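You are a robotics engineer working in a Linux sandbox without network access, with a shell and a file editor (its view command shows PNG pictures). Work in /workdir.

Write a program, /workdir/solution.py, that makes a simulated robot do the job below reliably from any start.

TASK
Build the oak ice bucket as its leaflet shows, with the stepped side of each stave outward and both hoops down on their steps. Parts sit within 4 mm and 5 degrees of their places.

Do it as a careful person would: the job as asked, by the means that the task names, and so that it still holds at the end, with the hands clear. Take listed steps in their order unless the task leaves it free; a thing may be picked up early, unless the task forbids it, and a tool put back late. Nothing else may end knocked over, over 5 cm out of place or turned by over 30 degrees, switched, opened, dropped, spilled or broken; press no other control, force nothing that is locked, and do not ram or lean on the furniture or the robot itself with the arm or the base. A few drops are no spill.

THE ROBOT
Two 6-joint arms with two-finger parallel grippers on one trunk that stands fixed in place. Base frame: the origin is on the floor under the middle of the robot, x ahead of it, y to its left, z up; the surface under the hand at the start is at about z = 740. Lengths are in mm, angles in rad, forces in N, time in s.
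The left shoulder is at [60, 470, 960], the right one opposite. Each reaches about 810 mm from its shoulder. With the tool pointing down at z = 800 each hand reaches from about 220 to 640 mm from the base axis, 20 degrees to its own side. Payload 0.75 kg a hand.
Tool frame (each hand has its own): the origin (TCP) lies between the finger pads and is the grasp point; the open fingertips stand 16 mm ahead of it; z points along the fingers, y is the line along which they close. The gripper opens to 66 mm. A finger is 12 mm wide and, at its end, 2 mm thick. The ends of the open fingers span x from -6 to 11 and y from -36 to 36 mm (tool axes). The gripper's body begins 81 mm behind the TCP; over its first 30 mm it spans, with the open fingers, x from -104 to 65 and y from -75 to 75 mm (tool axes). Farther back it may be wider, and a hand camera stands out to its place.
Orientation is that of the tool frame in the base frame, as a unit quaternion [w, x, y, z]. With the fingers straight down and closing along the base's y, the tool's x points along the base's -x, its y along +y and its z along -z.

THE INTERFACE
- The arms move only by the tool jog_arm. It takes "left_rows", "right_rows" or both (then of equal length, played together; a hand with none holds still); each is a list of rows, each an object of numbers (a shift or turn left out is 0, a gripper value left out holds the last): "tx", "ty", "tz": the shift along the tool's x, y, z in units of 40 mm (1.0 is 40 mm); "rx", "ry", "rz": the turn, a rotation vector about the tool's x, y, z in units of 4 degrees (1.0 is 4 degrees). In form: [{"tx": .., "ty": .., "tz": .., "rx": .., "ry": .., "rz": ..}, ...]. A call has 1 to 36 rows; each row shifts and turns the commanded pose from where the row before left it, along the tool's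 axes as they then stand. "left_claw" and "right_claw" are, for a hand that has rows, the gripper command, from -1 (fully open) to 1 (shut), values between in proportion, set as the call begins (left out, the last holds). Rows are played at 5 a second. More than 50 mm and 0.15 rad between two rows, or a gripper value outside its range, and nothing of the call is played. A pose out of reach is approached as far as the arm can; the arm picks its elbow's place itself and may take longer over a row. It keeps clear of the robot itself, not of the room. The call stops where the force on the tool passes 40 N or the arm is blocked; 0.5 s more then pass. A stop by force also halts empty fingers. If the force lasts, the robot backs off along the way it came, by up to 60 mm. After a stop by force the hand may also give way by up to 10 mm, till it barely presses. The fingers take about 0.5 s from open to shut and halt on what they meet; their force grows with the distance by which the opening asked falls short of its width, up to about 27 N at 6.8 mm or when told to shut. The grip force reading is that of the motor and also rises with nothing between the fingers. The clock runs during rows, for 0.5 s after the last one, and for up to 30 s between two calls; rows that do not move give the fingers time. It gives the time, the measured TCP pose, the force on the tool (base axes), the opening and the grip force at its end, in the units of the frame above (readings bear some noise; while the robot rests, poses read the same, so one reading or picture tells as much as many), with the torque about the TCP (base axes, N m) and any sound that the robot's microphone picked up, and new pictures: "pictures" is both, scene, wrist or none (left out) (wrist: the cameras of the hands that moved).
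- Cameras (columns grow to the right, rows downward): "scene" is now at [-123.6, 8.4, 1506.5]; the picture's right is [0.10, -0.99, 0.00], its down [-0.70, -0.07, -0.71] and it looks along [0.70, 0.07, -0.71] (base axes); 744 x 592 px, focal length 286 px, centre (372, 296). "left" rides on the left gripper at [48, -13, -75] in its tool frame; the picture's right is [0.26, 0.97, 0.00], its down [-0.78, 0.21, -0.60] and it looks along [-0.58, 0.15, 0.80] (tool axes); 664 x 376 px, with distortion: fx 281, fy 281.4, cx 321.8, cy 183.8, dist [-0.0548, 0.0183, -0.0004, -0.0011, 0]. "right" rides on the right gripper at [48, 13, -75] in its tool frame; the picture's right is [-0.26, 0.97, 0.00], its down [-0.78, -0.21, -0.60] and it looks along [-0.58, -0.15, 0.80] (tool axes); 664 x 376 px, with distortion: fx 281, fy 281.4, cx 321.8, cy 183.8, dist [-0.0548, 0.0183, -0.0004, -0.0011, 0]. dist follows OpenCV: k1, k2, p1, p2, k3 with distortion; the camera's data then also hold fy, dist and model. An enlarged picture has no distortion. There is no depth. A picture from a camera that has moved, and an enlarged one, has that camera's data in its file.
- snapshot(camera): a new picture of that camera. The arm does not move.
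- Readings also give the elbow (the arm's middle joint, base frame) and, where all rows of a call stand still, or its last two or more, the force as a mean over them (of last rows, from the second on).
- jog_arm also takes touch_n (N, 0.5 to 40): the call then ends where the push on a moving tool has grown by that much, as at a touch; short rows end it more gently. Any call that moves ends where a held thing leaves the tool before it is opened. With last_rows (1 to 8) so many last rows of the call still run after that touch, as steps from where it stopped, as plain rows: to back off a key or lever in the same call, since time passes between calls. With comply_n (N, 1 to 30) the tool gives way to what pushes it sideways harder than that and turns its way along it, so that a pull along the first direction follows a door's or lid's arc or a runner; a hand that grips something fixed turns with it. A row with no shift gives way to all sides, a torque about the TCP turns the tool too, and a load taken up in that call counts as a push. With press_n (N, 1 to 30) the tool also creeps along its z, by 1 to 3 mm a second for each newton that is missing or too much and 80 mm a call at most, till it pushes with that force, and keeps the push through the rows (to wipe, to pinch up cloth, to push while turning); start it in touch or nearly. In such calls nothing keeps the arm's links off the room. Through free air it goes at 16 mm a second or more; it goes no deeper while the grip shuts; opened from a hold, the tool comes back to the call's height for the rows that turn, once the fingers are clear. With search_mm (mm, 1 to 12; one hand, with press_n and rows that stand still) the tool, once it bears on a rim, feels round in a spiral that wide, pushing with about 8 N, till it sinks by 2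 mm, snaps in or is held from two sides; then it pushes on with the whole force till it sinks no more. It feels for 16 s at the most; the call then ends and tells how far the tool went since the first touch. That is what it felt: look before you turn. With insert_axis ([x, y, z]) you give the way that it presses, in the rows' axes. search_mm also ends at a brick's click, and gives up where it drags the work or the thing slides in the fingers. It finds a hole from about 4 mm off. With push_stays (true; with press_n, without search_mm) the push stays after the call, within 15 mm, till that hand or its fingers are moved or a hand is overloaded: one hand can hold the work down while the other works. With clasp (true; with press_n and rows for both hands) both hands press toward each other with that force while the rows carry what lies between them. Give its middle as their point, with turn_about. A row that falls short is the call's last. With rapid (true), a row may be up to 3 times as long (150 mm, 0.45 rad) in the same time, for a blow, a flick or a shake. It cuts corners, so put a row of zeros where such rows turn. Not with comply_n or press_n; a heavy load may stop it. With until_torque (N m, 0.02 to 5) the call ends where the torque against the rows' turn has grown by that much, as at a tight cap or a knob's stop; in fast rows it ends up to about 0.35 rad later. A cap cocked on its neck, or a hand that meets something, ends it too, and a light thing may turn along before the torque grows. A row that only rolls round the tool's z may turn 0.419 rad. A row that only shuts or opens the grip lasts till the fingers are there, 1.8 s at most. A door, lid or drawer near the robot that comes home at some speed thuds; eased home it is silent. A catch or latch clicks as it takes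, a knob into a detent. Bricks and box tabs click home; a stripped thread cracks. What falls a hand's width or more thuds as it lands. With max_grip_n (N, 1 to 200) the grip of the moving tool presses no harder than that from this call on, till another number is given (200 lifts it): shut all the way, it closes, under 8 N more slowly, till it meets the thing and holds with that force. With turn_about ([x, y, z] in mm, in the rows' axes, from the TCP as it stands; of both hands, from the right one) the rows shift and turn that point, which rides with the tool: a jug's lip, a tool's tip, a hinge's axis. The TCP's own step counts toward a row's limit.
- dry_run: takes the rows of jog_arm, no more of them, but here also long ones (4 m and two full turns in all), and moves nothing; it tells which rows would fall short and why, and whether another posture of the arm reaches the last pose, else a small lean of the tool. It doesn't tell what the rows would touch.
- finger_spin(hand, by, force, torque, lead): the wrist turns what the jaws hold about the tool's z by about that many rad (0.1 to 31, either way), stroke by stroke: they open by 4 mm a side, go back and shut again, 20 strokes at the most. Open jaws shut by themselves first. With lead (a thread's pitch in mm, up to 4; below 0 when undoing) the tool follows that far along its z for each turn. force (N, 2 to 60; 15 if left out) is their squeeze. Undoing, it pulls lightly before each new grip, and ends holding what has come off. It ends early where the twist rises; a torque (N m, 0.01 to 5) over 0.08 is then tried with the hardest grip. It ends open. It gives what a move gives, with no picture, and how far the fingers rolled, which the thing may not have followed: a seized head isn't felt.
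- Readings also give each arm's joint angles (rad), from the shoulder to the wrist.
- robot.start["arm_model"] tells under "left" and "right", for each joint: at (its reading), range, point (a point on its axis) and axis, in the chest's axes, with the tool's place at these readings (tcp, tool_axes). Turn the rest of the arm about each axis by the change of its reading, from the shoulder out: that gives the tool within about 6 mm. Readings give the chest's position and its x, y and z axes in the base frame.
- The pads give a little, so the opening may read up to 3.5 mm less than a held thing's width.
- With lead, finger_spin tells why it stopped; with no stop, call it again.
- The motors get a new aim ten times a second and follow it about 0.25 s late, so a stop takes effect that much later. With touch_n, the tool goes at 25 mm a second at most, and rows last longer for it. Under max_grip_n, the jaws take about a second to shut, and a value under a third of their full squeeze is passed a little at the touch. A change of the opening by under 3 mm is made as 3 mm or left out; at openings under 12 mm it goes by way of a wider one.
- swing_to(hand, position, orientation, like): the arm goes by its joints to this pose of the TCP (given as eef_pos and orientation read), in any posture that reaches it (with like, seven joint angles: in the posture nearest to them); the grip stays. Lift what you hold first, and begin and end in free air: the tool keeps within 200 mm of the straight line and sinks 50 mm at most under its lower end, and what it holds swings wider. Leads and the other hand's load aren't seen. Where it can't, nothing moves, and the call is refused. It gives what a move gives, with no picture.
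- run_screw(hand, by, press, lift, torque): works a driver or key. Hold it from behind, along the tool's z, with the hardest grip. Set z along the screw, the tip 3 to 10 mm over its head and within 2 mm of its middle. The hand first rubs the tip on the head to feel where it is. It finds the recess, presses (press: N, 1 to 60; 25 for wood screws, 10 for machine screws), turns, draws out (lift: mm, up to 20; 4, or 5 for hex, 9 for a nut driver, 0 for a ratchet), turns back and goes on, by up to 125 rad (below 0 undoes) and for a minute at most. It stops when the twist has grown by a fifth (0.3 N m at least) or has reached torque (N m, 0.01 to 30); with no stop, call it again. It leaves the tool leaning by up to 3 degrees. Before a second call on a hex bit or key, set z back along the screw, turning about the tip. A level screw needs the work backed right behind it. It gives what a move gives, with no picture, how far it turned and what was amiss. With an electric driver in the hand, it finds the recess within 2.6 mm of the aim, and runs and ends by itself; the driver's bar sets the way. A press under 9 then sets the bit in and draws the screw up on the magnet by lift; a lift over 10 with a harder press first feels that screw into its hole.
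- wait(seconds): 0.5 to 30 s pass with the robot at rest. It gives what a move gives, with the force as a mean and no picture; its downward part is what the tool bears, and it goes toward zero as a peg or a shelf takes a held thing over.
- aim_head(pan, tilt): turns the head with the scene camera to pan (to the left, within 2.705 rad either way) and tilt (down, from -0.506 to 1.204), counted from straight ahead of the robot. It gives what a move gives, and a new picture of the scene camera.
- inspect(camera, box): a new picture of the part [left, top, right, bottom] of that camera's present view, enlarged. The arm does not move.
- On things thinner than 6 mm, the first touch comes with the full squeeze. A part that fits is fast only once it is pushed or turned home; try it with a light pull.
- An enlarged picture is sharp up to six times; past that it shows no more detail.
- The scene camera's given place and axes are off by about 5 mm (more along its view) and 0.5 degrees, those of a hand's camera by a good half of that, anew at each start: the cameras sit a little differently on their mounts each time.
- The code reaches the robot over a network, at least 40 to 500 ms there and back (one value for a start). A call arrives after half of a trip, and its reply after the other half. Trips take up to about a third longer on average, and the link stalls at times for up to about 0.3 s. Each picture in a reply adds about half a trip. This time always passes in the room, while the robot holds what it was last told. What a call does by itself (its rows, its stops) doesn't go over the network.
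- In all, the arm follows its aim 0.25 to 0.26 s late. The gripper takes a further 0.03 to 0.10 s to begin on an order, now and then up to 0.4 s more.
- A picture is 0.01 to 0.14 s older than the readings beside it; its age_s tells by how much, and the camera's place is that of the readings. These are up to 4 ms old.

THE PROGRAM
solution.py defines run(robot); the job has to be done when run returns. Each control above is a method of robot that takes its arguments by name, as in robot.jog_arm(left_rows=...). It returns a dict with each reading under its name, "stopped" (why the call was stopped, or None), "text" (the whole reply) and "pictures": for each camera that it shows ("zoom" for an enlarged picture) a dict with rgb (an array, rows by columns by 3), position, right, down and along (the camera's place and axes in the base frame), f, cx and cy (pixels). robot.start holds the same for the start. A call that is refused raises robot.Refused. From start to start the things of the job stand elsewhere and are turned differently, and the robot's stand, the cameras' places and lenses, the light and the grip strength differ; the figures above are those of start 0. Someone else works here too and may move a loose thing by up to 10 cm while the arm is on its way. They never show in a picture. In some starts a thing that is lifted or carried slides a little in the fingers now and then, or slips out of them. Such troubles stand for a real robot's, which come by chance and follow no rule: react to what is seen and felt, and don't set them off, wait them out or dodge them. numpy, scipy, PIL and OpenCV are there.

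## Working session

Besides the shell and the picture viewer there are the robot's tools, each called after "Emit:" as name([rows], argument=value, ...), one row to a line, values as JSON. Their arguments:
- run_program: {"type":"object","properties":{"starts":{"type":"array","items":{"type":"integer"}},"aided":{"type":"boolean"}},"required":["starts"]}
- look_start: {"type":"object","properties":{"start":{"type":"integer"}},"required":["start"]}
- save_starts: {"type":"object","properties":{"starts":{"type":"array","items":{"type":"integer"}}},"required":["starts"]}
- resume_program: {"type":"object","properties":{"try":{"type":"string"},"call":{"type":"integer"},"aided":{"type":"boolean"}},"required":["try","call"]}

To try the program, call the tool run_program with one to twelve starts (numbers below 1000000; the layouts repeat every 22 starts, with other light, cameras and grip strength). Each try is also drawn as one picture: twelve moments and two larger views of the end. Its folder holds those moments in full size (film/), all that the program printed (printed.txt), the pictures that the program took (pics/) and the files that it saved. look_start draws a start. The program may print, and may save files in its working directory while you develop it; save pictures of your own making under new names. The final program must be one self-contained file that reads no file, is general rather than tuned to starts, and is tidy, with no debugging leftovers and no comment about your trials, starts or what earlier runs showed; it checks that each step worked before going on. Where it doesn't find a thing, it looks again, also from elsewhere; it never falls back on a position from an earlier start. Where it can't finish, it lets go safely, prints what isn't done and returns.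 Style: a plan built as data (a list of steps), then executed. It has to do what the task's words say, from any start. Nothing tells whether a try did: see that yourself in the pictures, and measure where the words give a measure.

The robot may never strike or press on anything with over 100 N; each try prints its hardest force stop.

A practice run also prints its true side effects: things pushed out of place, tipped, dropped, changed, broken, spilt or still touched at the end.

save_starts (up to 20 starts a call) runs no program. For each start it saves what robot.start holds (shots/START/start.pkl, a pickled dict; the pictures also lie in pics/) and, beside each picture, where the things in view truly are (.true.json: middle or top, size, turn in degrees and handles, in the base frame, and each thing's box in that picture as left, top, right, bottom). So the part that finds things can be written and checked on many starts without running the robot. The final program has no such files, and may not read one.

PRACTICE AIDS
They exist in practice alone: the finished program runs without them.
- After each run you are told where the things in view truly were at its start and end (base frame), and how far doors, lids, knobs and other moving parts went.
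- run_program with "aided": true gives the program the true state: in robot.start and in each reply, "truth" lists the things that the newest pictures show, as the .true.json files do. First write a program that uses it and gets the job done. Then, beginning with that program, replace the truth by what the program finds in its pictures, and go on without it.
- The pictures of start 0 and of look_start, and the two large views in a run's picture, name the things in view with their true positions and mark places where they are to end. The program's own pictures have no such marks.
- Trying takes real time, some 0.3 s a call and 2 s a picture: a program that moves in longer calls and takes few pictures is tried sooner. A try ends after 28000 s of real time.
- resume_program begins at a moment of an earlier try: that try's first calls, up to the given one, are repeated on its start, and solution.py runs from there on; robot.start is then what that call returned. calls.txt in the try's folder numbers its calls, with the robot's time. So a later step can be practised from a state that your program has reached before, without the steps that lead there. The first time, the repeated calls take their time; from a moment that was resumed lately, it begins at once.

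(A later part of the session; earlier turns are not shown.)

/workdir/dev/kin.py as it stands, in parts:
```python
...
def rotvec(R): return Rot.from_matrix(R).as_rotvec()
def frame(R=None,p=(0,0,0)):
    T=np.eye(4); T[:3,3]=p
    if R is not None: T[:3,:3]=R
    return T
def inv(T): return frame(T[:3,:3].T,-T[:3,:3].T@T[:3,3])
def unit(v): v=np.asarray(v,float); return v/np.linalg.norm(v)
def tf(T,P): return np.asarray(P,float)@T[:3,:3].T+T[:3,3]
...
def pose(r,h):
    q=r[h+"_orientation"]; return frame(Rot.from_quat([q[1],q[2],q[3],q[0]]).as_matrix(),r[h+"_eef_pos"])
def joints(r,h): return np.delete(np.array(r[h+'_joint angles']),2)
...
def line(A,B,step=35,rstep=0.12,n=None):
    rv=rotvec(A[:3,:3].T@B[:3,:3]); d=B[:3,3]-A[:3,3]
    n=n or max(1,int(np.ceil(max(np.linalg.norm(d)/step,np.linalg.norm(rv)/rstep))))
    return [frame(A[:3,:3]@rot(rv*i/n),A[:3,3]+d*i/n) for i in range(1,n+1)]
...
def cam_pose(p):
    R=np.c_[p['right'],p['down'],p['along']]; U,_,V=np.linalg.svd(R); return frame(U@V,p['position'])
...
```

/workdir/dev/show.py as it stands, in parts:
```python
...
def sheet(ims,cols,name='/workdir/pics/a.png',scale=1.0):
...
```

View /workdir/pics/a.png

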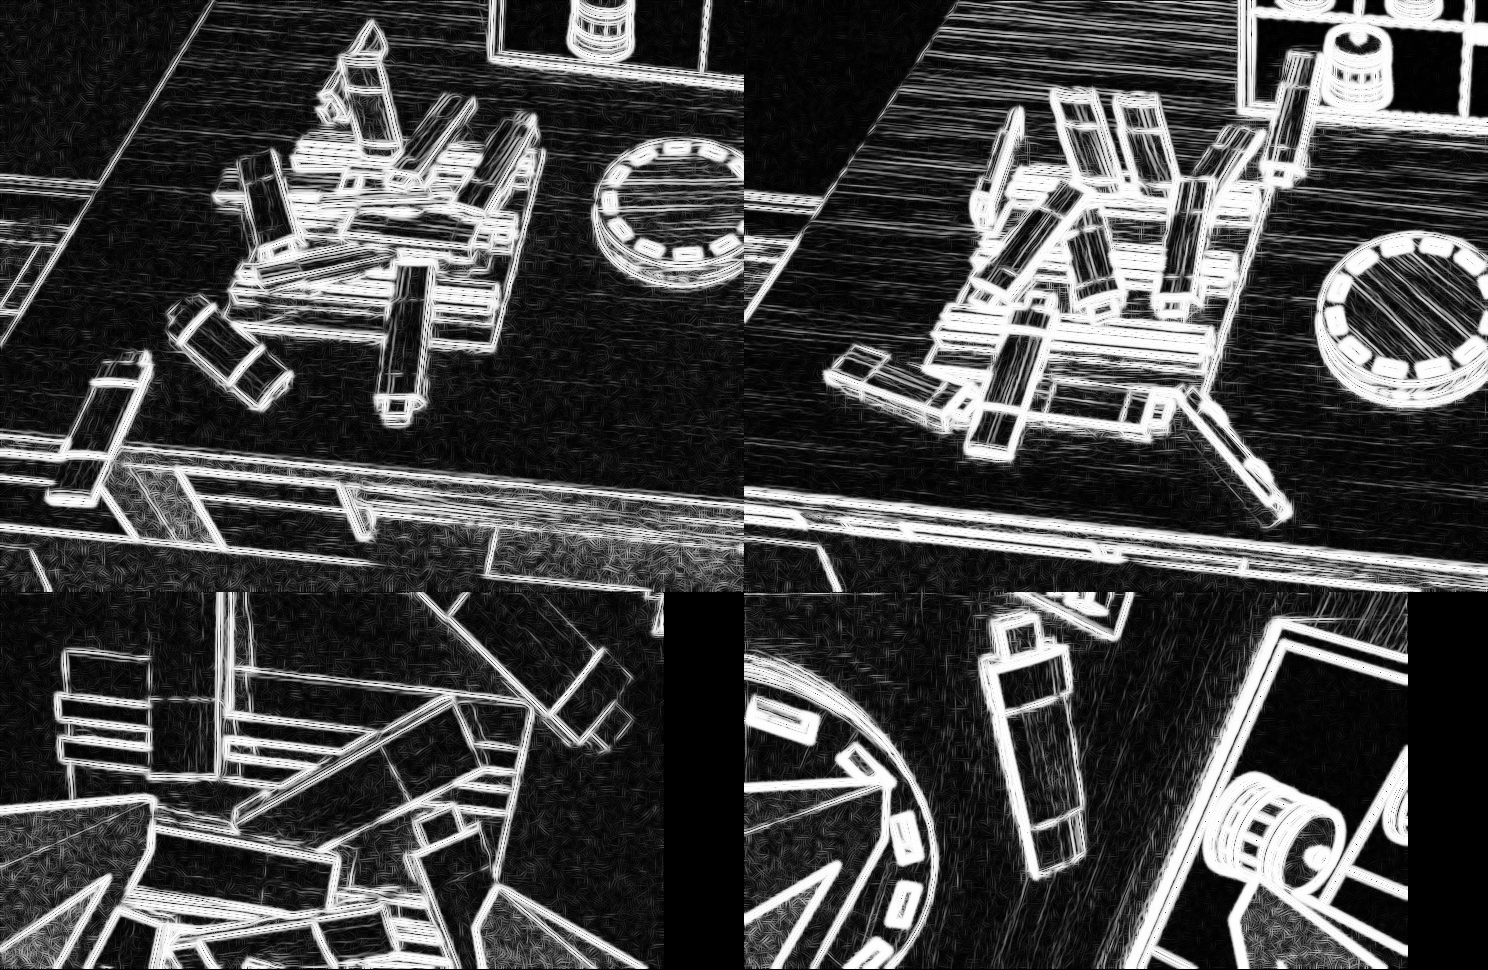

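```bash
cd /workdir/dev; cat > vis.py <<'EOF'
from kin import *
BINS=16
def edge_kernel(angle,across,along=2.6,r=7):
    y,x=np.mgrid[-r:r+1,-r:r+1]; n=x*np.cos(angle)+y*np.sin(angle); t=y*np.cos(angle)-x*np.sin(angle)
    k=n*np.exp(-0.5*(n/across)**2-0.5*(t/along)**2)
    return (k/(k*n).sum()).astype(np.float32)
class View:
    """A picture without distortion, reduced to its sharp edges."""
    def __init__(s,pic,pose=None,mask=None):
        s.rgb=pic['rgb']; s.h,s.w=s.rgb.shape[:2]; s.f=pic['f']; s.c=np.array([pic['cx'],pic['cy']])-0.5
        s.pose=cam_pose(pic) if pose is None else pose
        s.hidden=np.zeros((s.h,s.w),bool) if mask is None else mask
        g=np.sqrt(s.rgb.astype(np.float32)@np.float32([.35,.5,.15])+12)
        best=np.zeros_like(g); idx=np.zeros(g.shape,np.int8); R=[]
        for k in range(BINS):
            R.append(cv2.filter2D(g,-1,edge_kernel(k*np.pi/BINS,0.8)))
        R=np.array(R); noise=1.48*np.median(np.abs(R[2::4,::3,::3])); A=np.abs(R); k=A.argmax(0); M=A.max(0)
        y,x=np.nonzero(M>2.0*noise); ok=(x>4)&(x<s.w-5)&(y>4)&(y<s.h-5); x,y=x[ok],y[ok]; k=k[y,x]
        a,b,c=A[k-1,y,x],M[y,x],A[(k+1)%BINS,y,x]
        ang=(k+0.5*(a-c)/np.minimum(a-2*b+c,-1e-9))*np.pi/BINS; nx,ny=np.cos(ang),np.sin(ang); sign=np.sign(R[k,y,x])
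        def side(d):
            u,v=x+d*nx,y+d*ny; i,j=v.astype(int),u.astype(int); u,v=u-j,v-i
            return sign*((R[k,i,j]*(1-u)+R[k,i,j+1]*u)*(1-v)+(R[k,i+1,j]*(1-u)+R[k,i+1,j+1]*u)*v)
        a,c=side(-1),side(1); ok=(b>=a)&(b>c)
        x,y,k,a,b,c,ang,nx,ny,sign=(t[ok] for t in (x,y,k,a,b,c,ang,nx,ny,sign))
        off=0.5*(a-c)/np.minimum(a-2*b+c,-1e-9)
        lo,hi=side(-2.2),side(2.2); sharp=b-np.maximum(0,0.5*(np.minimum(lo,b)+np.minimum(hi,b)))
        halo=np.minimum(lo,hi)<-3.5*b
        t=sharp/np.hypot(2.6*noise,0.07); w=t**3/(1+t**3)*~halo*~s.hidden[y,x]
        ok=w>0.22; s.noise=noise
        s.xy=np.c_[x+off*nx,y+off*ny][ok].astype(np.float32); s.ang=ang[ok]%np.pi; s.wt=w[ok].astype(np.float32); s.pix=np.c_[x,y][ok]
        s.nrm=np.c_[nx,ny][ok].astype(np.float32); s.contrast=b[ok]
        s.near=np.zeros((BINS,s.h,s.w),np.int32); s.density=np.zeros((BINS,s.h//4+1,s.w//4+1),np.float32)
        for k in range(BINS):
            d=np.abs((s.ang*BINS/np.pi-k+BINS/2)%BINS-BINS/2); i=np.nonzero((d<1.25)&(s.wt>0.35))[0]
            if not len(i): continue
            im=np.ones((s.h,s.w),np.uint8); im[s.pix[i,1],s.pix[i,0]]=0
            _,lab=cv2.distanceTransformWithLabels(im,cv2.DIST_L2,3,labelType=cv2.DIST_LABEL_PIXEL)
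            s.near[k]=np.r_[0,i][lab]
            np.add.at(s.density[k],(s.pix[i,1]//4,s.pix[i,0]//4),s.wt[i]/16); s.density[k]=cv2.GaussianBlur(s.density[k],(0,0),2.5)
    def project(s,P):
        X=tf(inv(s.pose),P); return X[...,:2]/X[...,2:]*s.f+s.c
    def rays(s,uv):
        d=np.concatenate([(np.asarray(uv)-s.c)/s.f,np.ones(np.shape(uv)[:-1]+(1,))],-1)@s.pose[:3,:3].T
        return d/np.linalg.norm(d,axis=-1,keepdims=True)
    def on_plane(s,uv,z):
        d=s.rays(uv); return s.pose[:3,3]+d*((z-s.pose[2,3])/d[...,2])[...,None]
class Shape:
    """Edge samples of a solid, with a table of the directions from which each is seen."""
    def __init__(s,lines,hulls,step=4.0):
        from scipy.spatial import ConvexHull
        P,D,L,N,I=[],[],[],[],[]
        for j,(pts,normal) in enumerate(lines):
            for a,b in zip(np.array(pts[:-1],float),np.array(pts[1:],float)):
                l=np.linalg.norm(b-a); n=max(1,round(l/step))
                for i in range(n): P.append(a+(b-a)*(i+.5)/n); D.append((b-a)/l); L.append(l/n); N.append(normal); I.append(j)
        s.P,s.D,s.L=(np.float32(t) for t in (P,D,L)); s.line=np.array(I); s.hulls=[np.array(h,float) for h in hulls]
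        az,el=np.meshgrid((np.arange(72)+.5)*np.pi/36-np.pi,(np.arange(60)+.5)*np.pi/60,indexing='ij')
        dirs=np.float32(np.stack([np.cos(az)*np.sin(el),np.sin(az)*np.sin(el),np.cos(el)],-1).reshape(-1,3))
        s.seen=np.ones((len(dirs),len(P)),bool)
        for h in s.hulls:
            E=np.unique(ConvexHull(h).equations.round(5),axis=0).astype(np.float32)
            t0=np.full(s.seen.shape,0.3,np.float32); t1=np.full(s.seen.shape,1e4,np.float32)
            for e in E:
                k=(dirs@e[:3])[:,None]; k=np.where(np.abs(k)<1e-5,1e-5,k); t=-(s.P@e[:3]+e[3]+0.12)/k
                t0=np.where(k<0,np.maximum(t0,t),t0); t1=np.where(k>0,np.minimum(t1,t),t1)
            s.seen&=t0>=t1
        for i,n in enumerate(N):
            if n is not None:
                c=dirs@np.float32(n[:3]); s.seen[:,i]&=(c>n[3])&(c<n[4])
    def visible(s,eye):
        d=eye[...,None,:]-s.P; a=np.arctan2(d[...,1],d[...,0]); e=np.arctan2(np.hypot(d[...,0],d[...,1]),d[...,2])
        return s.seen[np.minimum((a+np.pi)*(36/np.pi),71).astype(int)*60+np.minimum(e*(60/np.pi),59).astype(int),np.arange(len(s.P))]
def box_lines(x,y,z):
    c=[[x[0],y[0]],[x[1],y[0]],[x[1],y[1]],[x[0],y[1]],[x[0],y[0]]]
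    return [([p+[h] for p in c],None) for h in z]+[([p+[z[0]],p+[z[1]]],None) for p in c[:4]]
def box_hull(x,y,z): return [[a,b,c] for a in x for b in y for c in z]
G=dict(rs=63.,ri=59.,r0=72.,r1=69.,r2=66.,ha=14.5,z0=-48.,z1=-32.,z2=26.,z3=58.,ch=2.,tw=8.5,t0=-3.5,t1=3.5,ztip=-62.,ztop=62.,gap=0.)
def stave_parts(g):
    def pt(r,t,z): a=t*(np.radians(g['ha'])-g['gap']/r); return [r*np.sin(a),r*np.cos(a)-g['rs'],z]
    arc=lambda r,z:([pt(r,t,z) for t in np.linspace(-1,1,5)],None)
    prof=[(g['ri'],g['z0']),(g['r0'],g['z0']),(g['r0'],g['z1']),(g['r1'],g['z1']),(g['r1'],g['z2']),(g['r2'],g['z2']),(g['r2'],g['z3']),(g['r2']-g['ch'],g['ztop']),(g['ri'],g['ztop'])]
    lines=[arc(*p) for p in prof]+[([pt(r,t,z) for r,z in prof+prof[:1]],None) for t in (-1,1)]
    for t in (-.67,-.33,0,.33,.67):
        a=t*np.radians(g['ha'])
        lines+=[([pt(prof[i][0],t,prof[i][1]),pt(prof[i][0],t,prof[i+1][1])],(np.sin(a),np.cos(a),0,-.043,.043)) for i in (1,3,5)]
    ten=((-g['tw'],g['tw']),(g['t0'],g['t1']),(g['ztip'],g['z0']))
    lines+=box_lines(*ten); hulls=[box_hull(*ten)]
    for sec in (prof[:3]+[(g['ri'],g['z1'])],[prof[0],(g['r1'],g['z0']),prof[4],(g['ri'],g['z2'])],[prof[0],(g['r2'],g['z0'])]+prof[6:]):
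        for t0,t1 in ((-1,-.5),(-.55,.05),(-.05,.55),(.5,1)): hulls.append([pt(r,t,z) for r,z in sec for t in (t0,t1)])
    return lines,hulls
def match(view,shape,T,sub=slice(None)):
    """For poses T (n,4,4): each sample's place in the camera, picture normal, weight and its nearest like edge."""
    M=(inv(view.pose)@T).astype(np.float32); Rt=M[:,:3,:3].transpose(0,2,1)
    arm=shape.P@Rt; X=arm+M[:,None,:3,3]; D=shape.D@Rt; iz=1/np.maximum(X[...,2],10); u=X[...,0]*iz; v=X[...,1]*iz
    du=D[...,0]-u*D[...,2]; dv=D[...,1]-v*D[...,2]; l=np.hypot(du,dv)+1e-6; nx,ny=-dv/l,du/l
    px=u*view.f+np.float32(view.c[0]); py=v*view.f+np.float32(view.c[1])
    i=np.clip(py+.5,0,view.h-1).astype(int); j=np.clip(px+.5,0,view.w-1).astype(int)
    vis=shape.visible(-(Rt@M[:,:3,3:])[...,0]); inside=(i>5)&(i<view.h-6)&(j>5)&(j<view.w-6)&~view.hidden[i,j]
    k=np.rint(np.arctan2(ny,nx)*(BINS/np.pi)).astype(int)%BINS; e=view.near[k,i,j]
    dx=view.xy[e,0]-px; dy=view.xy[e,1]-py; r=dx*nx+dy*ny; t=np.abs(dy*nx-dx*ny)
    return dict(arm=arm,u=u,v=v,iz=iz,nx=nx,ny=ny,r=r,d2=r*r+np.maximum(t-1.5,0)**2*0.5,w=vis*inside*shape.L*np.minimum(l,1),vis=vis,e=e,k=k,i=i,j=j,px=px,py=py,M=M)
def jacobian(view,m):
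    g=np.stack([m['nx'],m['ny'],-(m['nx']*m['u']+m['ny']*m['v'])],-1)*(view.f*m['iz'])[...,None]
    R=view.pose[:3,:3].T.astype(np.float32)
    return np.concatenate([g@R,np.cross(m['arm'],g)@R],-1)
def nudge(T,x):
    T=T.copy(); T[...,:3,3]+=x[...,:3]; T[...,:3,:3]=Rot.from_rotvec(x[...,3:]).as_matrix()@T[...,:3,:3]; return T
def refine(views,shape,T,sigmas,damp=(6,6,6,.15,.15,.15)):
    for sg in sigmas:
        H=np.diag(1/np.square(damp))+np.zeros((len(T),6,6)); b=np.zeros((len(T),6))
        for v in views:
            m=match(v,shape,T); s2=np.maximum((sg*v.f*m['iz'])**2,0.6)
            w=m['w']*v.wt[m['e']]/s2/(1+m['d2']/s2)**2*0.1; J=jacobian(v,m); Jw=(J*w[...,None]).transpose(0,2,1)
            H+=Jw@J; b+=(Jw@m['r'][...,None])[...,0]
        T=nudge(T,np.linalg.solve(H,b[...,None])[...,0])
    return T
def score(view,shape,T,sg):
    m=match(view,shape,T); s=np.maximum(sg*view.f*m['iz'],0.7)
    hit=view.wt[m['e']]*np.exp(-0.5*m['d2']/s/s); bg=np.minimum(view.density[m['k'],m['i']//4,m['j']//4]*2.5*s+0.06,1)
    return (m['w']*np.log(0.45+0.55*hit/bg)).sum(-1)
def draw(view,items,scale=1):
    im=cv2.resize(view.rgb,None,fx=scale,fy=scale,interpolation=cv2.INTER_CUBIC)
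    for n,(shape,T) in enumerate(items):
        m=match(view,shape,T[None]); col=[(0,255,0),(0,255,255),(255,0,255),(255,255,255),(0,90,255),(255,0,0)][n%6]
        for x,y,nx,ny,w in zip(m['px'][0],m['py'][0],m['nx'][0],m['ny'][0],m['w'][0]):
            if w>0: cv2.line(im,tuple(np.int32((np.array([x-ny,y+nx])+.5)*scale*8-4)),tuple(np.int32((np.array([x+ny,y-nx])+.5)*scale*8-4)),col,1,cv2.LINE_AA,3)
    return im
def edges_img(v):
    im=np.zeros((v.h,v.w),np.uint8); im[v.pix[:,1],v.pix[:,0]]=v.wt*255; return im
EOF
python3 -c "
from vis import *; from show import *
import pickle,time
out=[]
for s,i in ((1,3),(2,3),(1,4),(0,5)):
    L=pickle.load(open(f'../runs/005_start{s}/log.pkl','rb'))
    t=time.time(); v=View(L[i]['pic']); print(time.time()-t,v.noise,len(v.xy)); out.append(edges_img(v))
sheet(out,2); im=cv2.imread('/workdir/pics/a.png'); cv2.imwrite('/workdir/pics/a.png',im[:970])
t=time.time(); S=Shape(*stave_parts(G)); print(time.time()-t,len(S.P),S.seen.mean())
"
```

```text
0.42030858993530273 0.060974464 47543
0.3680281639099121 0.052608877 47445
0.17614054679870605 0.053313345 14994
0.18396234512329102 0.030663397 15752
0.28483128547668457 364 0.43257147944647945
```

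View /workdir/pics/a.png

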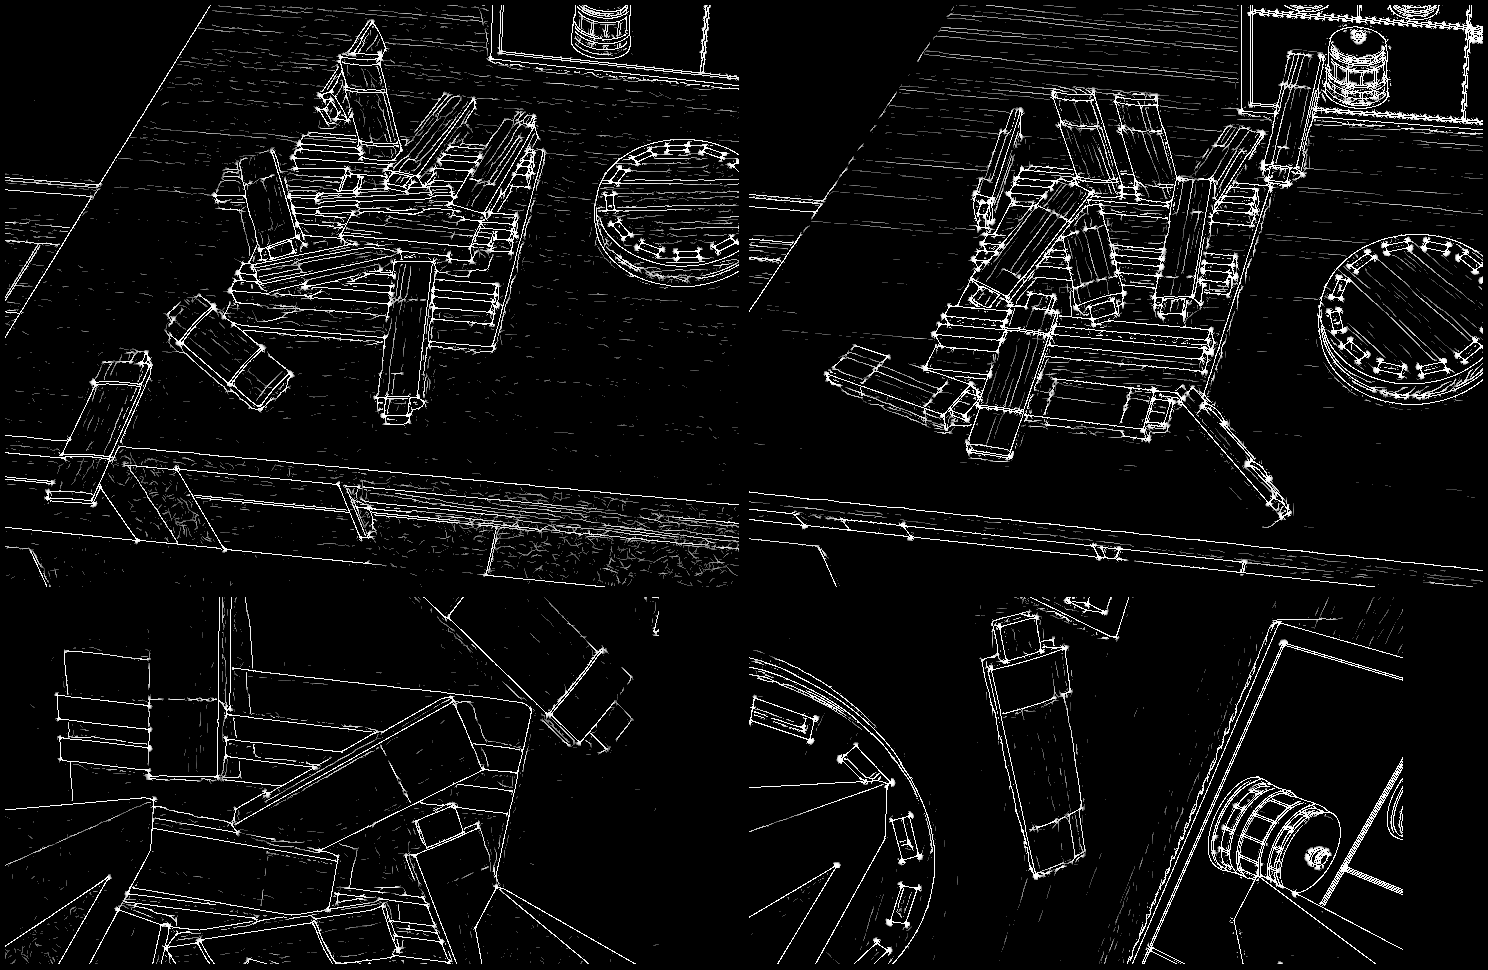

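```bash
cd /workdir/dev; python3 - <<'EOF'
import re
s=open('vis.py').read()
s=s.replace("""        halo=np.minimum(lo,hi)<-3.5*b
""","""        halo=np.minimum(lo,hi)<-3.5*b
        for d in (-3,3): halo|=sign*R[k,np.rint(y+d*nx).astype(int),np.rint(x-d*ny).astype(int)]<0.25*b
""")
s=s.replace("""    lines=[arc(*p) for p in prof]+""","""    lines=[arc(*p) for p in prof]+[(arc(g['ri'],g[z])[0],(0,-1,0,.2,2)) for z in ('z1','z2')]+""")
s+='''
B=dict(rt=74.,rb=76.,rs=63.,sw=9.3,st=3.8,hb=-16.,h0=-26.)
def circle(r,z,n=48): return [[r*np.cos(a),r*np.sin(a),z] for a in np.linspace(0,2*np.pi,n+1)]
def bottom_parts(g):
    lines=[(circle(g['rt'],0),None),(circle(g['rb'],g['hb']),None),(circle(g['rb'],g['h0']),None),(circle(g['rt'],g['hb']),None)]
    for k in range(12): lines.append((np.array(box_lines((g['rs']-g['st'],g['rs']+g['st']),(-g['sw'],g['sw']),(0,0))[0][0])@Rz(k*np.pi/6).T,None))
    return lines,[circle(g['rt'],0)+circle(g['rt'],g['h0']),circle(g['rb'],g['hb'])+circle(g['rb'],g['h0'])]
def climb(views,shape,T,rng,spread,n=60,rounds=3,sg=0.4):
    for r in range(rounds):
        C=nudge(np.repeat(T[None],n,0),rng.normal(size=(n,6))*spread*np.linspace(0,1,n)[:,None]); C=refine(views,shape,C,(2,1.2,.8,.5,.4,.3))
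        s=sum(score(v,shape,C,sg) for v in views); T=C[s.argmax()]
    return T,s.max()
'''
open('vis.py','w').write(s)
EOF
cat > geom.py <<'EOF'
from vis import *; from show import *
import pickle,time
def ends(lines): return np.array([[a,b] for pts,_ in lines for a,b in zip(pts[:-1],pts[1:])],float)
def samples(lines,counts):
    E=ends(lines); return np.concatenate([a+(b-a)*((np.arange(n)+.5)/n)[:,None] for (a,b),n in zip(E,counts)])
def fit_params(parts,g,free,obs,iters=6,sig=(1,.7,.5,.4,.3,.3)):
    g=dict(g)
    for it in range(iters):
        lines,hulls=parts(g); S=Shape(lines,hulls); E=ends(lines); counts=[max(1,round(np.linalg.norm(b-a)/4)) for a,b in E]
        dP=np.array([(samples(parts({**g,k:g[k]+.01})[0],counts)-samples(lines,counts))/.01 for k in free])
        H=np.eye(len(free))*0.5; b=np.zeros(len(free))
        for o in obs:
            v,T=o; T=refine([v],S,T[None],(sig[it],)*4); o[1]=T[0]; m=match(v,S,T); J=jacobian(v,m)[0]
            s2=np.maximum((sig[it]*v.f*m['iz'][0])**2,.6); w=m['w'][0]*v.wt[m['e'][0]]/s2/(1+m['d2'][0]/s2)**2*.1
            Jp=np.einsum('ni,kni->nk',J[:,:3]@T[0,:3,:3],dP); A=np.linalg.solve(J.T@(J*w[:,None])+np.eye(6)*1e-3,J.T@(Jp*w[:,None])); Jp=Jp-J@A
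            H+=Jp.T@(Jp*w[:,None]); b+=Jp.T@(w*m['r'][0])
        x=np.linalg.solve(H,b)
        for k,d in zip(free,x): g[k]+=d*1.3
        print({k:round(float(g[k]),2) for k in free})
    print('sd',np.sqrt(np.diag(np.linalg.inv(H))))
    return g,S
def slots_pose(v,T0,rs=63.):
    g=cv2.GaussianBlur(v.rgb.astype(np.float32).mean(2),(0,0),1); px=v.f/np.linalg.norm(T0[:3,3]-v.pose[:3,3])
    k=int(11*px)|1; bg=cv2.morphologyEx(g,cv2.MORPH_CLOSE,np.ones((k,k))); n,lab,st,c=cv2.connectedComponentsWithStats((g<0.62*bg).astype(np.uint8))
    c=c[(st[:,4]>40*px*px)&(st[:,4]<190*px*px)]; P=v.on_plane(c,T0[2,3])[:,:2]; best=(0,None)
    for i in range(len(P)):
        for j in range(len(P)):
            d=P[j]-P[i]; l=np.linalg.norm(d)
            if 80<l<115:
                C=(P[i]+P[j])/2+np.array([-d[1],d[0]])/l*np.sqrt(rs*rs-l*l/4); s=np.exp(-((np.linalg.norm(P-C,axis=1)-rs)/5)**2)
                if s.sum()>best[0]: best=(s.sum(),C,s>.2)
    _,C,ok=best; a=np.arctan2(*(P[ok]-C).T[::-1]); a0=np.angle(np.exp(12j*a).sum())/12; yaw=np.arctan2(T0[1,0],T0[0,0]); a0+=np.round((yaw-a0)/(np.pi/6))*np.pi/6
    k=np.round((a-a0)/(np.pi/6))*np.pi/6; T=frame(Rz(a0),[*C,T0[2,3]]); M=inv(v.pose)@T
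    _,rv,tv=cv2.solvePnP(np.c_[rs*np.cos(k),rs*np.sin(k),0*k],c[ok],np.array([[v.f,0,v.c[0]],[0,v.f,v.c[1]],[0,0,1]]),None,rotvec(M[:3,:3]).reshape(3,1).copy(),M[:3,3].reshape(3,1).copy(),True)
    return v.pose@frame(rot(rv.ravel()),tv.ravel())
def true_bottom(l):
    t=[t for t in l['truth'] if t['name']=='bucket bottom'][0]; return frame(Rz(np.radians(t['yaw'])),t['centre'][:2]+[766])
if __name__=='__main__':
    rng=np.random.default_rng(0); S=Shape(*bottom_parts(B)); obs=[]; meta=[]
    for s in range(4):
        for l in pickle.load(open(f'../runs/005_start{s}/log.pkl','rb')):
            if l['tag'] in('cal','bottom'):
                v=View(l['pic']); T0=true_bottom(l); T=slots_pose(v,T0); T,sc=climb([v],S,T,rng,np.array([2,2,2,.02,.02,.01]),30,2); obs.append([v,T]); meta.append((s,l,T0,sc))
    g,S=fit_params(bottom_parts,B,['rt','rs','sw','st','hb','h0'],obs)
    for (v,T),(s,l,T0,sc) in zip(obs,meta):
        C=T0@inv(T)@v.pose; h=l['cam']
        if h=='scene': print(s,h,int(sc),T[:3,3]-T0[:3,3],np.degrees(rotvec(T[:3,:3]@T0[:3,:3].T)))
        else:
            P=pose(l['r'],h); Pt=T0@inv(T)@P
            print(s,h,int(sc),'tcp err',Pt[:3,3]-P[:3,3],'rot',np.degrees(rotvec(Pt[:3,:3]@P[:3,:3].T)),'q',joints(l['r'],h),'dq',np.degrees(min(ik(h,Pt) or [np.zeros(6)],key=lambda q:abs(q[3]))-joints(l['r'],h)))
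    sheet([draw(obs[i][0],[(S,obs[i][1])]) for i in (1,5)],2)
EOF
python3 geom.py
```

```text
{'rt': 73.97, 'rs': 62.58, 'sw': 9.3, 'st': 3.65, 'hb': -16.39, 'h0': -25.43}
{'rt': 73.86, 'rs': 62.43, 'sw': 9.28, 'st': 3.64, 'hb': -16.27, 'h0': -25.12}
{'rt': 73.78, 'rs': 62.33, 'sw': 9.26, 'st': 3.64, 'hb': -16.14, 'h0': -24.91}
{'rt': 73.72, 'rs': 62.24, 'sw': 9.25, 'st': 3.64, 'hb': -16.01, 'h0': -24.74}
{'rt': 73.69, 'rs': 62.19, 'sw': 9.25, 'st': 3.64, 'hb': -15.91, 'h0': -24.63}
{'rt': 73.68, 'rs': 62.15, 'sw': 9.25, 'st': 3.64, 'hb': -15.82, 'h0': -24.54}
sd [0.03 0.02 0.02 0.01 0.08 0.11]
0 scene 1053 [ 2.68  0.56 -1.6 ] [ 0.26  0.17 -0.28]
0 left 983 tcp err [ -2.06 -15.34  -0.74] rot [ 1.27 -4.71 -2.59] q [ 0.88  0.59  1.19 -0.32  1.13 -0.93] dq [ 2.59  0.63  0.36 -5.21 -2.32  2.17]
0 left 874 tcp err [  1.85  -4.45 -11.02] rot [ 2.8  -3.97 -0.77] q [0.56 0.8  0.84 0.41 1.39 0.34] dq [ 1.71 -0.25  1.61 -4.47 -3.41  0.11]
0 left 1027 tcp err [ -0.54  -1.7  -11.74] rot [ 2.94 -4.1  -1.01] q [0.57 0.68 1.03 0.44 1.22 1.03] dq [ 1.75 -0.72  2.64 -4.58 -3.99  0.03]
0 right -165 tcp err [-15.44  21.58  10.25] rot [ 0.52 -2.52 -7.33] q [0.55 0.76 0.91 0.62 1.29 0.72] dq [  3.85  -6.01   8.96  -2.01 -10.66   6.71]
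0 right 1088 tcp err [-1.59 -0.97  1.91] rot [ 5.24  2.17 -2.8 ] q [ 0.88  0.66  1.13 -0.26  0.96 -1.48] dq [-1.21 -1.95  3.18  4.53 -3.55  1.43]
0 right 133 tcp err [-6.35  9.4   7.03] rot [ 2.52  0.51 -3.82] q [ 0.81  0.74  0.96 -0.08  1.04 -1.87] dq [ 0.97 -0.81  0.19  0.07 -0.65  5.35]
1 scene 930 [-0.71 -0.7  -2.89] [-0.    0.41 -0.16]
1 left 1073 tcp err [-1.51  3.84 -0.88] rot [-3.23  1.06  3.65] q [ 0.78  0.46  1.49 -0.4   0.81 -1.41] dq [-0.74 -1.    1.53  1.75 -1.2   3.11]
1 left 1155 tcp err [1.05 1.82 3.04] rot [-2.92  1.05  3.29] q [ 0.5   0.7   0.89  0.14  1.37 -1.57] dq [-1.13 -1.12  1.73  2.82 -1.42  2.04]
1 left 941 tcp err [-1.31  2.65 -0.62] rot [-3.29  0.92  3.07] q [ 0.73  0.71  0.92 -0.22  1.24 -2.  ] dq [-0.88 -1.74  2.9   2.35 -2.36  2.57]
1 right 1181 tcp err [-6.75 -4.37  3.99] rot [ 1.15  2.08 -2.61] q [0.89 0.71 1.05 0.02 0.82 1.54] dq [ 0.07 -1.96  2.52  0.71 -0.25  3.16]
1 right 1288 tcp err [-3.72 -7.51  9.14] rot [ 0.97  2.52 -2.07] q [0.56 0.85 0.86 0.74 1.13 0.83] dq [-0.87 -2.58  3.49  1.67 -0.14  1.32]
1 right 1074 tcp err [-5.85 -4.25  5.34] rot [ 1.1   2.07 -2.56] q [0.83 0.82 0.9  0.16 0.92 1.42] dq [-0.12 -2.26  3.02  1.03 -0.64  2.6 ]
2 scene 1025 [ 0.4   0.79 -2.21] [ 0.03  0.37 -0.14]
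2 left 1035 tcp err [ 3.98 -0.69  1.74] rot [ 2.03 -0.16 -1.84] q [ 0.68  0.39  1.42  0.02  1.29 -1.02] dq [ 0.43  1.29 -2.51 -1.63  2.45 -0.92]
2 left 994 tcp err [ 7.34 -1.19  2.81] rot [ 2.49 -0.12 -1.25] q [ 0.72  0.79  0.79  0.04  1.76 -0.21] dq [ 0.35  4.28 -8.48 -2.01  5.71 -0.83]
2 left 870 tcp err [ 2.86  5.83 -0.03] rot [ 2.17 -0.66 -2.13] q [0.65 0.5  1.38 0.28 1.18 1.18] dq [ 0.01  0.47 -1.27 -2.38  1.96 -0.95]
2 right 996 tcp err [-1.87  5.3   5.68] rot [-1.4  -4.88  1.75] q [ 1.    0.79  0.89 -0.1   1.03 -2.17] dq [ 1.77 -0.61  0.71 -5.21 -1.31  0.89]
2 right 1020 tcp err [-2.44  2.88  5.4 ] rot [-1.18 -4.92  1.18] q [ 1.02  0.83  0.7  -0.17  1.28 -1.63] dq [ 1.75 -1.86  3.34 -5.11 -2.83  1.1 ]
2 right 1105 tcp err [-4.47  8.24 10.8 ] rot [-0.89 -4.98  1.86] q [ 1.17  0.9   0.69 -0.46  1.23 -1.93] dq [ 2.01 -0.1  -0.5  -5.1  -0.35  0.56]
3 scene 1006 [-9.31 -7.72 -5.26] [-0.63  0.51  0.11]
3 left 1072 tcp err [4.57 1.12 0.63] rot [-1.1   1.58  2.31] q [0.44 0.7  1.12 0.81 1.24 0.49] dq [-0.63  0.15  0.25  1.57 -0.5   1.38]
3 left 1125 tcp err [-6.23 -1.97 -3.63] rot [-2.9   0.32  2.2 ] q [ 1.19  0.78  1.02 -0.83  1.25 -1.2 ] dq [ 0.49 -0.36  0.9   0.66 -0.39  4.13]
3 left 911 tcp err [4.45 1.09 1.53] rot [-1.4   1.18  2.48] q [0.59 0.78 0.98 0.56 1.18 0.72] dq [-0.75 -0.17  0.56  1.71 -0.93  1.26]
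3 right 1003 tcp err [ 1.83 -1.68 -3.17] rot [-1.81 -0.93 -0.17] q [ 0.9   0.95  0.52 -0.11  1.55  0.86] dq [ 0.43  1.11 -1.46 -1.96  1.24  0.2 ]
3 right 1141 tcp err [-0.36 -0.21 -7.39] rot [-1.51 -0.11  1.3 ] q [0.56 0.49 1.47 0.6  0.9  0.38] dq [ 0.27  0.89 -0.59 -1.56  0.53 -0.  ]
3 right 1081 tcp err [ 0.82 -2.45 -6.03] rot [-1.92  0.17  0.33] q [0.65 0.81 0.81 0.33 1.29 1.23] dq [ 0.23  1.21 -1.64 -1.62  1.71  0.61]
```

View /workdir/pics/a.png

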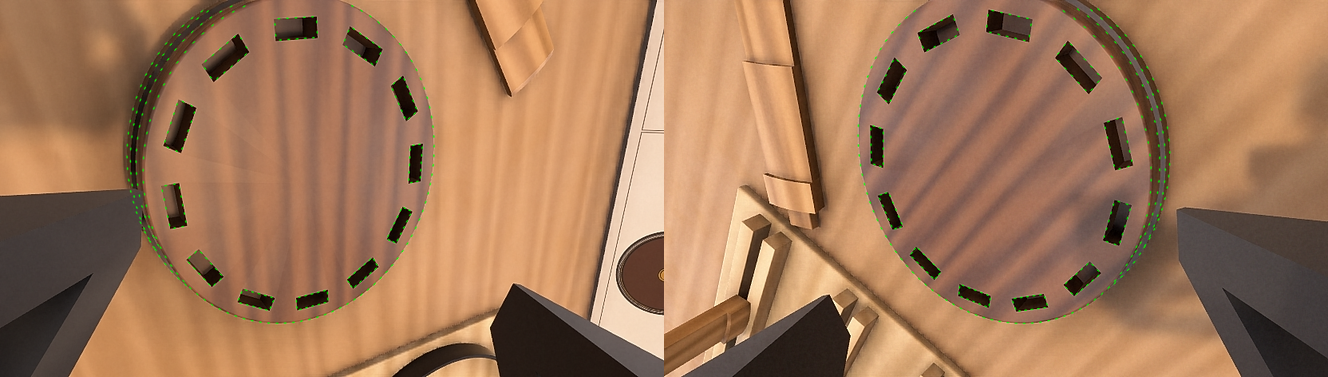

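```bash
cd /workdir/dev; sed -i 's/^B=dict.*/B=dict(rt=73.5,rb=76.,rs=62.,sw=9.25,st=3.65,hb=-16.,h0=-26.)/; s/^G=dict.*/G=dict(rs=62.,ri=58.,r0=71.,r1=68.,r2=65.,ha=14.7,z0=-48.,z1=-32.,z2=26.,z3=58.,ch=2.,tw=8.75,t0=-3.2,t1=3.2,ztip=-62.,ztop=62.,gap=0.)/' vis.py
cat > det.py <<'EOF'
from vis import *
STAVE=Shape(*stave_parts(G)); 
def coarse_parts(g):
    lines,hulls=stave_parts(g); out=[]
    for pts,n in lines:
        if len(pts)==5 and abs(pts[0][2]-pts[2][2])<1e-6 and not np.allclose(pts[0],pts[-1]): pts=pts[::2]
        out+=[([a,b],n) for a,b in zip(pts[:-1],pts[1:]) if np.linalg.norm(np.subtract(a,b))>6]
    return out,hulls
ROUGH=Shape(*coarse_parts(G),step=13.)
def templates():
    out=[]
    for beta in np.radians([0,14,25,33,40,46,52,57,62,67,-14,-25,-33,-40,-46,-52,-57,-62,-67]):
        for rho in np.arange(16)*np.pi/8:
            R=Ry(np.pi/2-beta)@Rz(rho); P=ROUGH.P@R.T; D=ROUGH.D@R.T; w=ROUGH.visible(R[2]*1e4)*ROUGH.L*np.hypot(D[:,0],D[:,1]); i=np.nonzero(w>2.5)[0]
            mid=np.abs(ROUGH.P[:,2])<20
            for j in (np.argmin(np.where(mid,P[:,1],99)),np.argmax(np.where(mid,P[:,1],-99))):
                A=frame(R,-R@[*ROUGH.P[j,:2],0])
                out.append((beta,A,np.float32(np.c_[tf(A,ROUGH.P[i]),np.ones(len(i))].T),np.rint(np.arctan2(D[i,1],D[i,0])*BINS/np.pi).astype(np.int32),np.float32(w[i])))
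    return out
TEMPLATES=templates()
def odds_maps(view,sg):
    out=np.zeros((BINS,view.h//2+1,view.w//2+1),np.float32); y,x=np.mgrid[0:view.h:2,0:view.w:2]
    for k in range(BINS):
        e=view.near[k,::2,::2]; hit=view.wt[e]*np.exp(-0.5*((view.xy[e,0]-x)**2+(view.xy[e,1]-y)**2)/sg**2)
        bg=cv2.GaussianBlur(hit,(0,0),2.5*sg); out[k,:e.shape[0],:e.shape[1]]=np.log(0.45+0.55*hit/(bg*.8+0.15))*~view.hidden[::2,::2]
    out[:,[0,-1]]=out[:,:,[0,-1]]=-0.2
    return out
def anchors(view,px,keep):
    """Points on long straight edges, a few millimetres apart."""
    t=np.c_[-view.nrm[:,1],view.nrm[:,0]]; k=np.rint(view.ang*BINS/np.pi).astype(int)%BINS; q=np.zeros(len(t)); d=np.zeros(t.shape)
    for s in np.linspace(-10,10,8)*px:
        p=view.xy+t*s; e=view.near[k,np.clip(p[:,1]+.5,0,view.h-1).astype(int),np.clip(p[:,0]+.5,0,view.w-1).astype(int)]
        w=view.wt[e]*(np.linalg.norm(view.xy[e]-p,axis=1)<1+.08*abs(s)); q+=w/8; d+=(w*s)[:,None]*(view.xy[e]-view.xy)
    i=np.nonzero((q>0.6)&keep)[0]; i=i[np.argsort(-q[i])]; cell=np.c_[view.xy[i]//(4*px),k[i]//4].astype(int)
    i=i[np.unique(cell,axis=0,return_index=True)[1]]
    return view.xy[i],d[i]/np.linalg.norm(d[i],axis=1)[:,None]
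def seeds(view,keep,count=1500,table=740):
    mid=view.on_plane(view.xy[keep].mean(0),table+25); px=view.f/((mid-view.pose[:3,3])@view.pose[:3,2])
    xy,t=anchors(view,px,keep); xy=np.r_[xy,xy]; t=np.r_[t,-t]; maps=odds_maps(view,1.7*px); _,H,W=maps.shape; flat=np.concatenate([maps]*3).ravel()
    ez=-view.rays(xy); ex=view.rays(xy+t)+ez; ex-=ez*(ex*ez).sum(1)[:,None]; ex/=np.linalg.norm(ex,axis=1)[:,None]
    F=np.tile(np.eye(4),(len(xy),1,1)); F[:,:3,:3]=np.stack([ex,np.cross(ez,ex),ez],-1)
    k0=np.rint(np.arctan2(t[:,0],-t[:,1])*BINS/np.pi).astype(np.int32)%BINS+BINS
    Kp=np.array([[view.f/2,0,view.c[0]/2+.5],[0,view.f/2,view.c[1]/2+.5],[0,0,1]])@inv(view.pose)[:3]
    found=[]
    for beta in sorted({tp[0] for tp in TEMPLATES}):
        up=np.cos(beta)*ex[:,2]+np.sin(beta)*ez[:,2]; i=np.nonzero((np.abs(up)<0.55)|(up>0.88))[0]
        if not len(i): continue
        Fi=F[i]; Fi[:,:3,3]=view.on_plane(xy[i],table+18+52*np.abs(up[i])); Q=np.float32(Kp@Fi).transpose(1,0,2).reshape(-1,4)
        group=[tp for tp in TEMPLATES if tp[0]==beta]; S=[]
        for _,A,P,k,w in group:
            x,y,z=(Q@P).reshape(3,len(i),-1)
            idx=np.clip(y/z,0,H-1).astype(np.int32)*W+np.clip(x/z,0,W-1).astype(np.int32)+(k0[i,None]*(H*W)-k*(H*W))
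            S.append(flat.take(idx,mode='clip')@w)
        S=np.array(S); j=S.argmax(0); found.append((S.max(0)-25*np.minimum(np.abs(up[i]),1-np.abs(up[i])),Fi@np.array([tp[1] for tp in group])[j]))
    s=np.concatenate([f[0] for f in found]); T=np.concatenate([f[1] for f in found]); o=np.argsort(-s)[:count*12]; T=T[o]
    cell=np.unique(view.project(T[:,:3,3])//(25*px),axis=0,return_inverse=True)[1].ravel(); rank=np.zeros(len(T),int); seen={}
    for n,c in enumerate(cell): rank[n]=seen[c]=seen.get(c,-1)+1
    return T[rank<25][:count]
def distinct(view,T,s,count,mm=4,rad=0.25):
    o=np.argsort(-s); T=T[o]; d=T[:,:3,3]-view.pose[:3,3]; p=d/np.linalg.norm(d,axis=1)[:,None]*np.linalg.norm(d,axis=1).mean(); out=[]; alive=np.ones(len(T),bool)
    while alive.any() and len(out)<count:
        i=alive.argmax(); out.append(i); alive&=(np.linalg.norm(p-p[i],axis=1)>mm)|(np.linalg.norm(T[:,:3,:3]-T[i,:3,:3],axis=(1,2))>rad*1.41)
    return T[out],s[o][out]
def outline(view,T,shape=None):
    im=np.zeros((view.h,view.w),np.uint8)
    for h in (shape or STAVE).hulls: cv2.fillConvexPoly(im,np.int32(cv2.convexHull(np.float32(view.project(tf(T,h))))*8),1,shift=3)
    return im
def clutter(view,T):
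    """Length of sharp edge that crosses each stave's face and is not its own."""
    m=match(view,STAVE,T); out=np.zeros(len(T))
    for n in range(len(T)):
        px=view.f*m['iz'][n].mean(); pts=np.c_[m['px'][n],m['py'][n]]; lo,hi=pts.min(0),pts.max(0)
        i=np.nonzero((view.xy>lo).all(1)&(view.xy<hi).all(1))[0]
        body=STAVE.P[:,2]>G['z0']-1; hull=cv2.convexHull(np.float32(pts[body]))[:,0]; d=np.roll(hull,-1,0)-hull; d/=np.linalg.norm(d,axis=1)[:,None]+1e-9
        i=i[(((view.xy[i,None]-hull)*np.c_[-d[:,1],d[:,0]]).sum(2)>2.5*px).all(1)]
        v=m['vis'][n]; q=view.xy[i,None]-pts[v]; a=q[...,0]*m['nx'][n,v]+q[...,1]*m['ny'][n,v]; b=q[...,0]*m['ny'][n,v]-q[...,1]*m['nx'][n,v]
        i=i[~((np.abs(a)<1+.8*px)&(np.abs(b)<3*px+1)).any(1)]
        axis=unit(np.diff(view.project(tf(T[n],[[0,0,0],[0,0,9]])),axis=0)[0]); grain=np.abs(view.nrm[i]@axis)<.15
        c=view.contrast[i]/np.where(grain,.55,.2); out[n]=(view.wt[i]*c*c/(1+c*c)).sum()/px
    return out
def detect(view,keep=None,rng=np.random.default_rng(0)):
    keep=np.ones(len(view.xy),bool) if keep is None else keep
    T=seeds(view,keep); T=refine([view],ROUGH,T,(2.5,1.8,1.2,.9,.7)); T,s=distinct(view,T,score(view,ROUGH,T,.8),250)
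    T=refine([view],STAVE,T,(1,.7,.5)); s=score(view,STAVE,T,.5)-clutter(view,T); T,s=distinct(view,T,s,40,12,.7)
    out=[]
    for t in T:
        C=np.repeat(t[None],14,0); ray=unit(t[:3,3]-view.pose[:3,3]); x=rng.normal(size=(14,6))*[1,1,1,.04,.04,.04]; x[:,:3]+=ray*rng.normal(size=(14,1))*15; x[:,3:]+=t[:3,2]*rng.normal(size=(14,1))*.15; x[0]=0
        C=refine([view],STAVE,nudge(C,x),(1.5,1,.7,.5,.4)); s=score(view,STAVE,C,.4); c=C[s.argmax()]; k=clutter(view,c[None])[0]; out.append((s.max()-k,k,c))
    out.sort(key=lambda o:-o[0]); res=[]; masks=[]
    for s,k,T in out:
        m=outline(view,T)
        if all((m&q).sum()<.5*min(m.sum(),q.sum()) for q in masks): res.append((s,k,T)); masks.append(m)
    return res
def desc(T): return '%s yaw %4d tilt %3d ny %.2f'%(T[:3,3].round(),np.degrees(np.arctan2(T[1,0],T[0,0])),np.degrees(np.arccos(T[2,2])),T[2,1])
if __name__=='__main__':
    from show import *
    import pickle,time
    out=[]
    for s,i in ((1,3),(2,3),(1,4),(0,5)):
        L=pickle.load(open(f'../runs/005_start{s}/log.pkl','rb')); v=View(L[i]['pic']); t=time.time()
        P=v.on_plane(v.xy,760); c=L[0]['truth'][0]['centre']; keep=(P[:,0]>220)&(P[:,0]<780)&(np.hypot(P[:,0]-c[0],P[:,1]-c[1])>85)
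        R=detect(v,keep); print(time.time()-t,[(int(r[0]),int(r[1])) for r in R])
        im=draw(v,[(STAVE,r[2]) for r in R if r[0]>60])
        for r in R:
            if r[0]>60: cv2.putText(im,str(int(r[0])),tuple(np.int32(v.project(r[2][:3,3]))-[12,0]),0,.4,(0,0,0),1)
        out.append(im)
    sheet(out,2); im=cv2.imread('/workdir/pics/a.png'); cv2.imwrite('/workdir/pics/a.png',im[:970])
EOF
OPENBLAS_NUM_THREADS=1 python3 det.py
```

```text
1.9343557357788086 [(388, 70), (346, 42), (290, 139), (290, 35), (277, 9), (241, 79), (235, 19), (227, 64), (223, 5), (210, 7), (195, 7), (176, 6), (150, 4)]
1.953453779220581 [(422, 24), (316, 113), (293, 73), (293, 24), (286, 75), (253, 100), (245, 0), (222, 1), (213, 4), (195, 71), (182, 140), (181, 67), (181, 12), (177, 42), (169, 4), (148, 7), (135, 0), (121, 38), (120, 14), (110, 53)]
1.2656309604644775 [(177, 23), (166, 42), (164, 44), (156, 0), (155, 0), (148, 84), (145, 13), (75, 0), (72, 1), (50, 10), (41, 28), (36, 22), (35, 6), (15, 17), (15, 15), (6, 35)]
1.1645944118499756 [(229, 45), (114, 27), (88, 40), (60, 29), (52, 3), (12, 93), (-7, 7), (-8, 18)]
```

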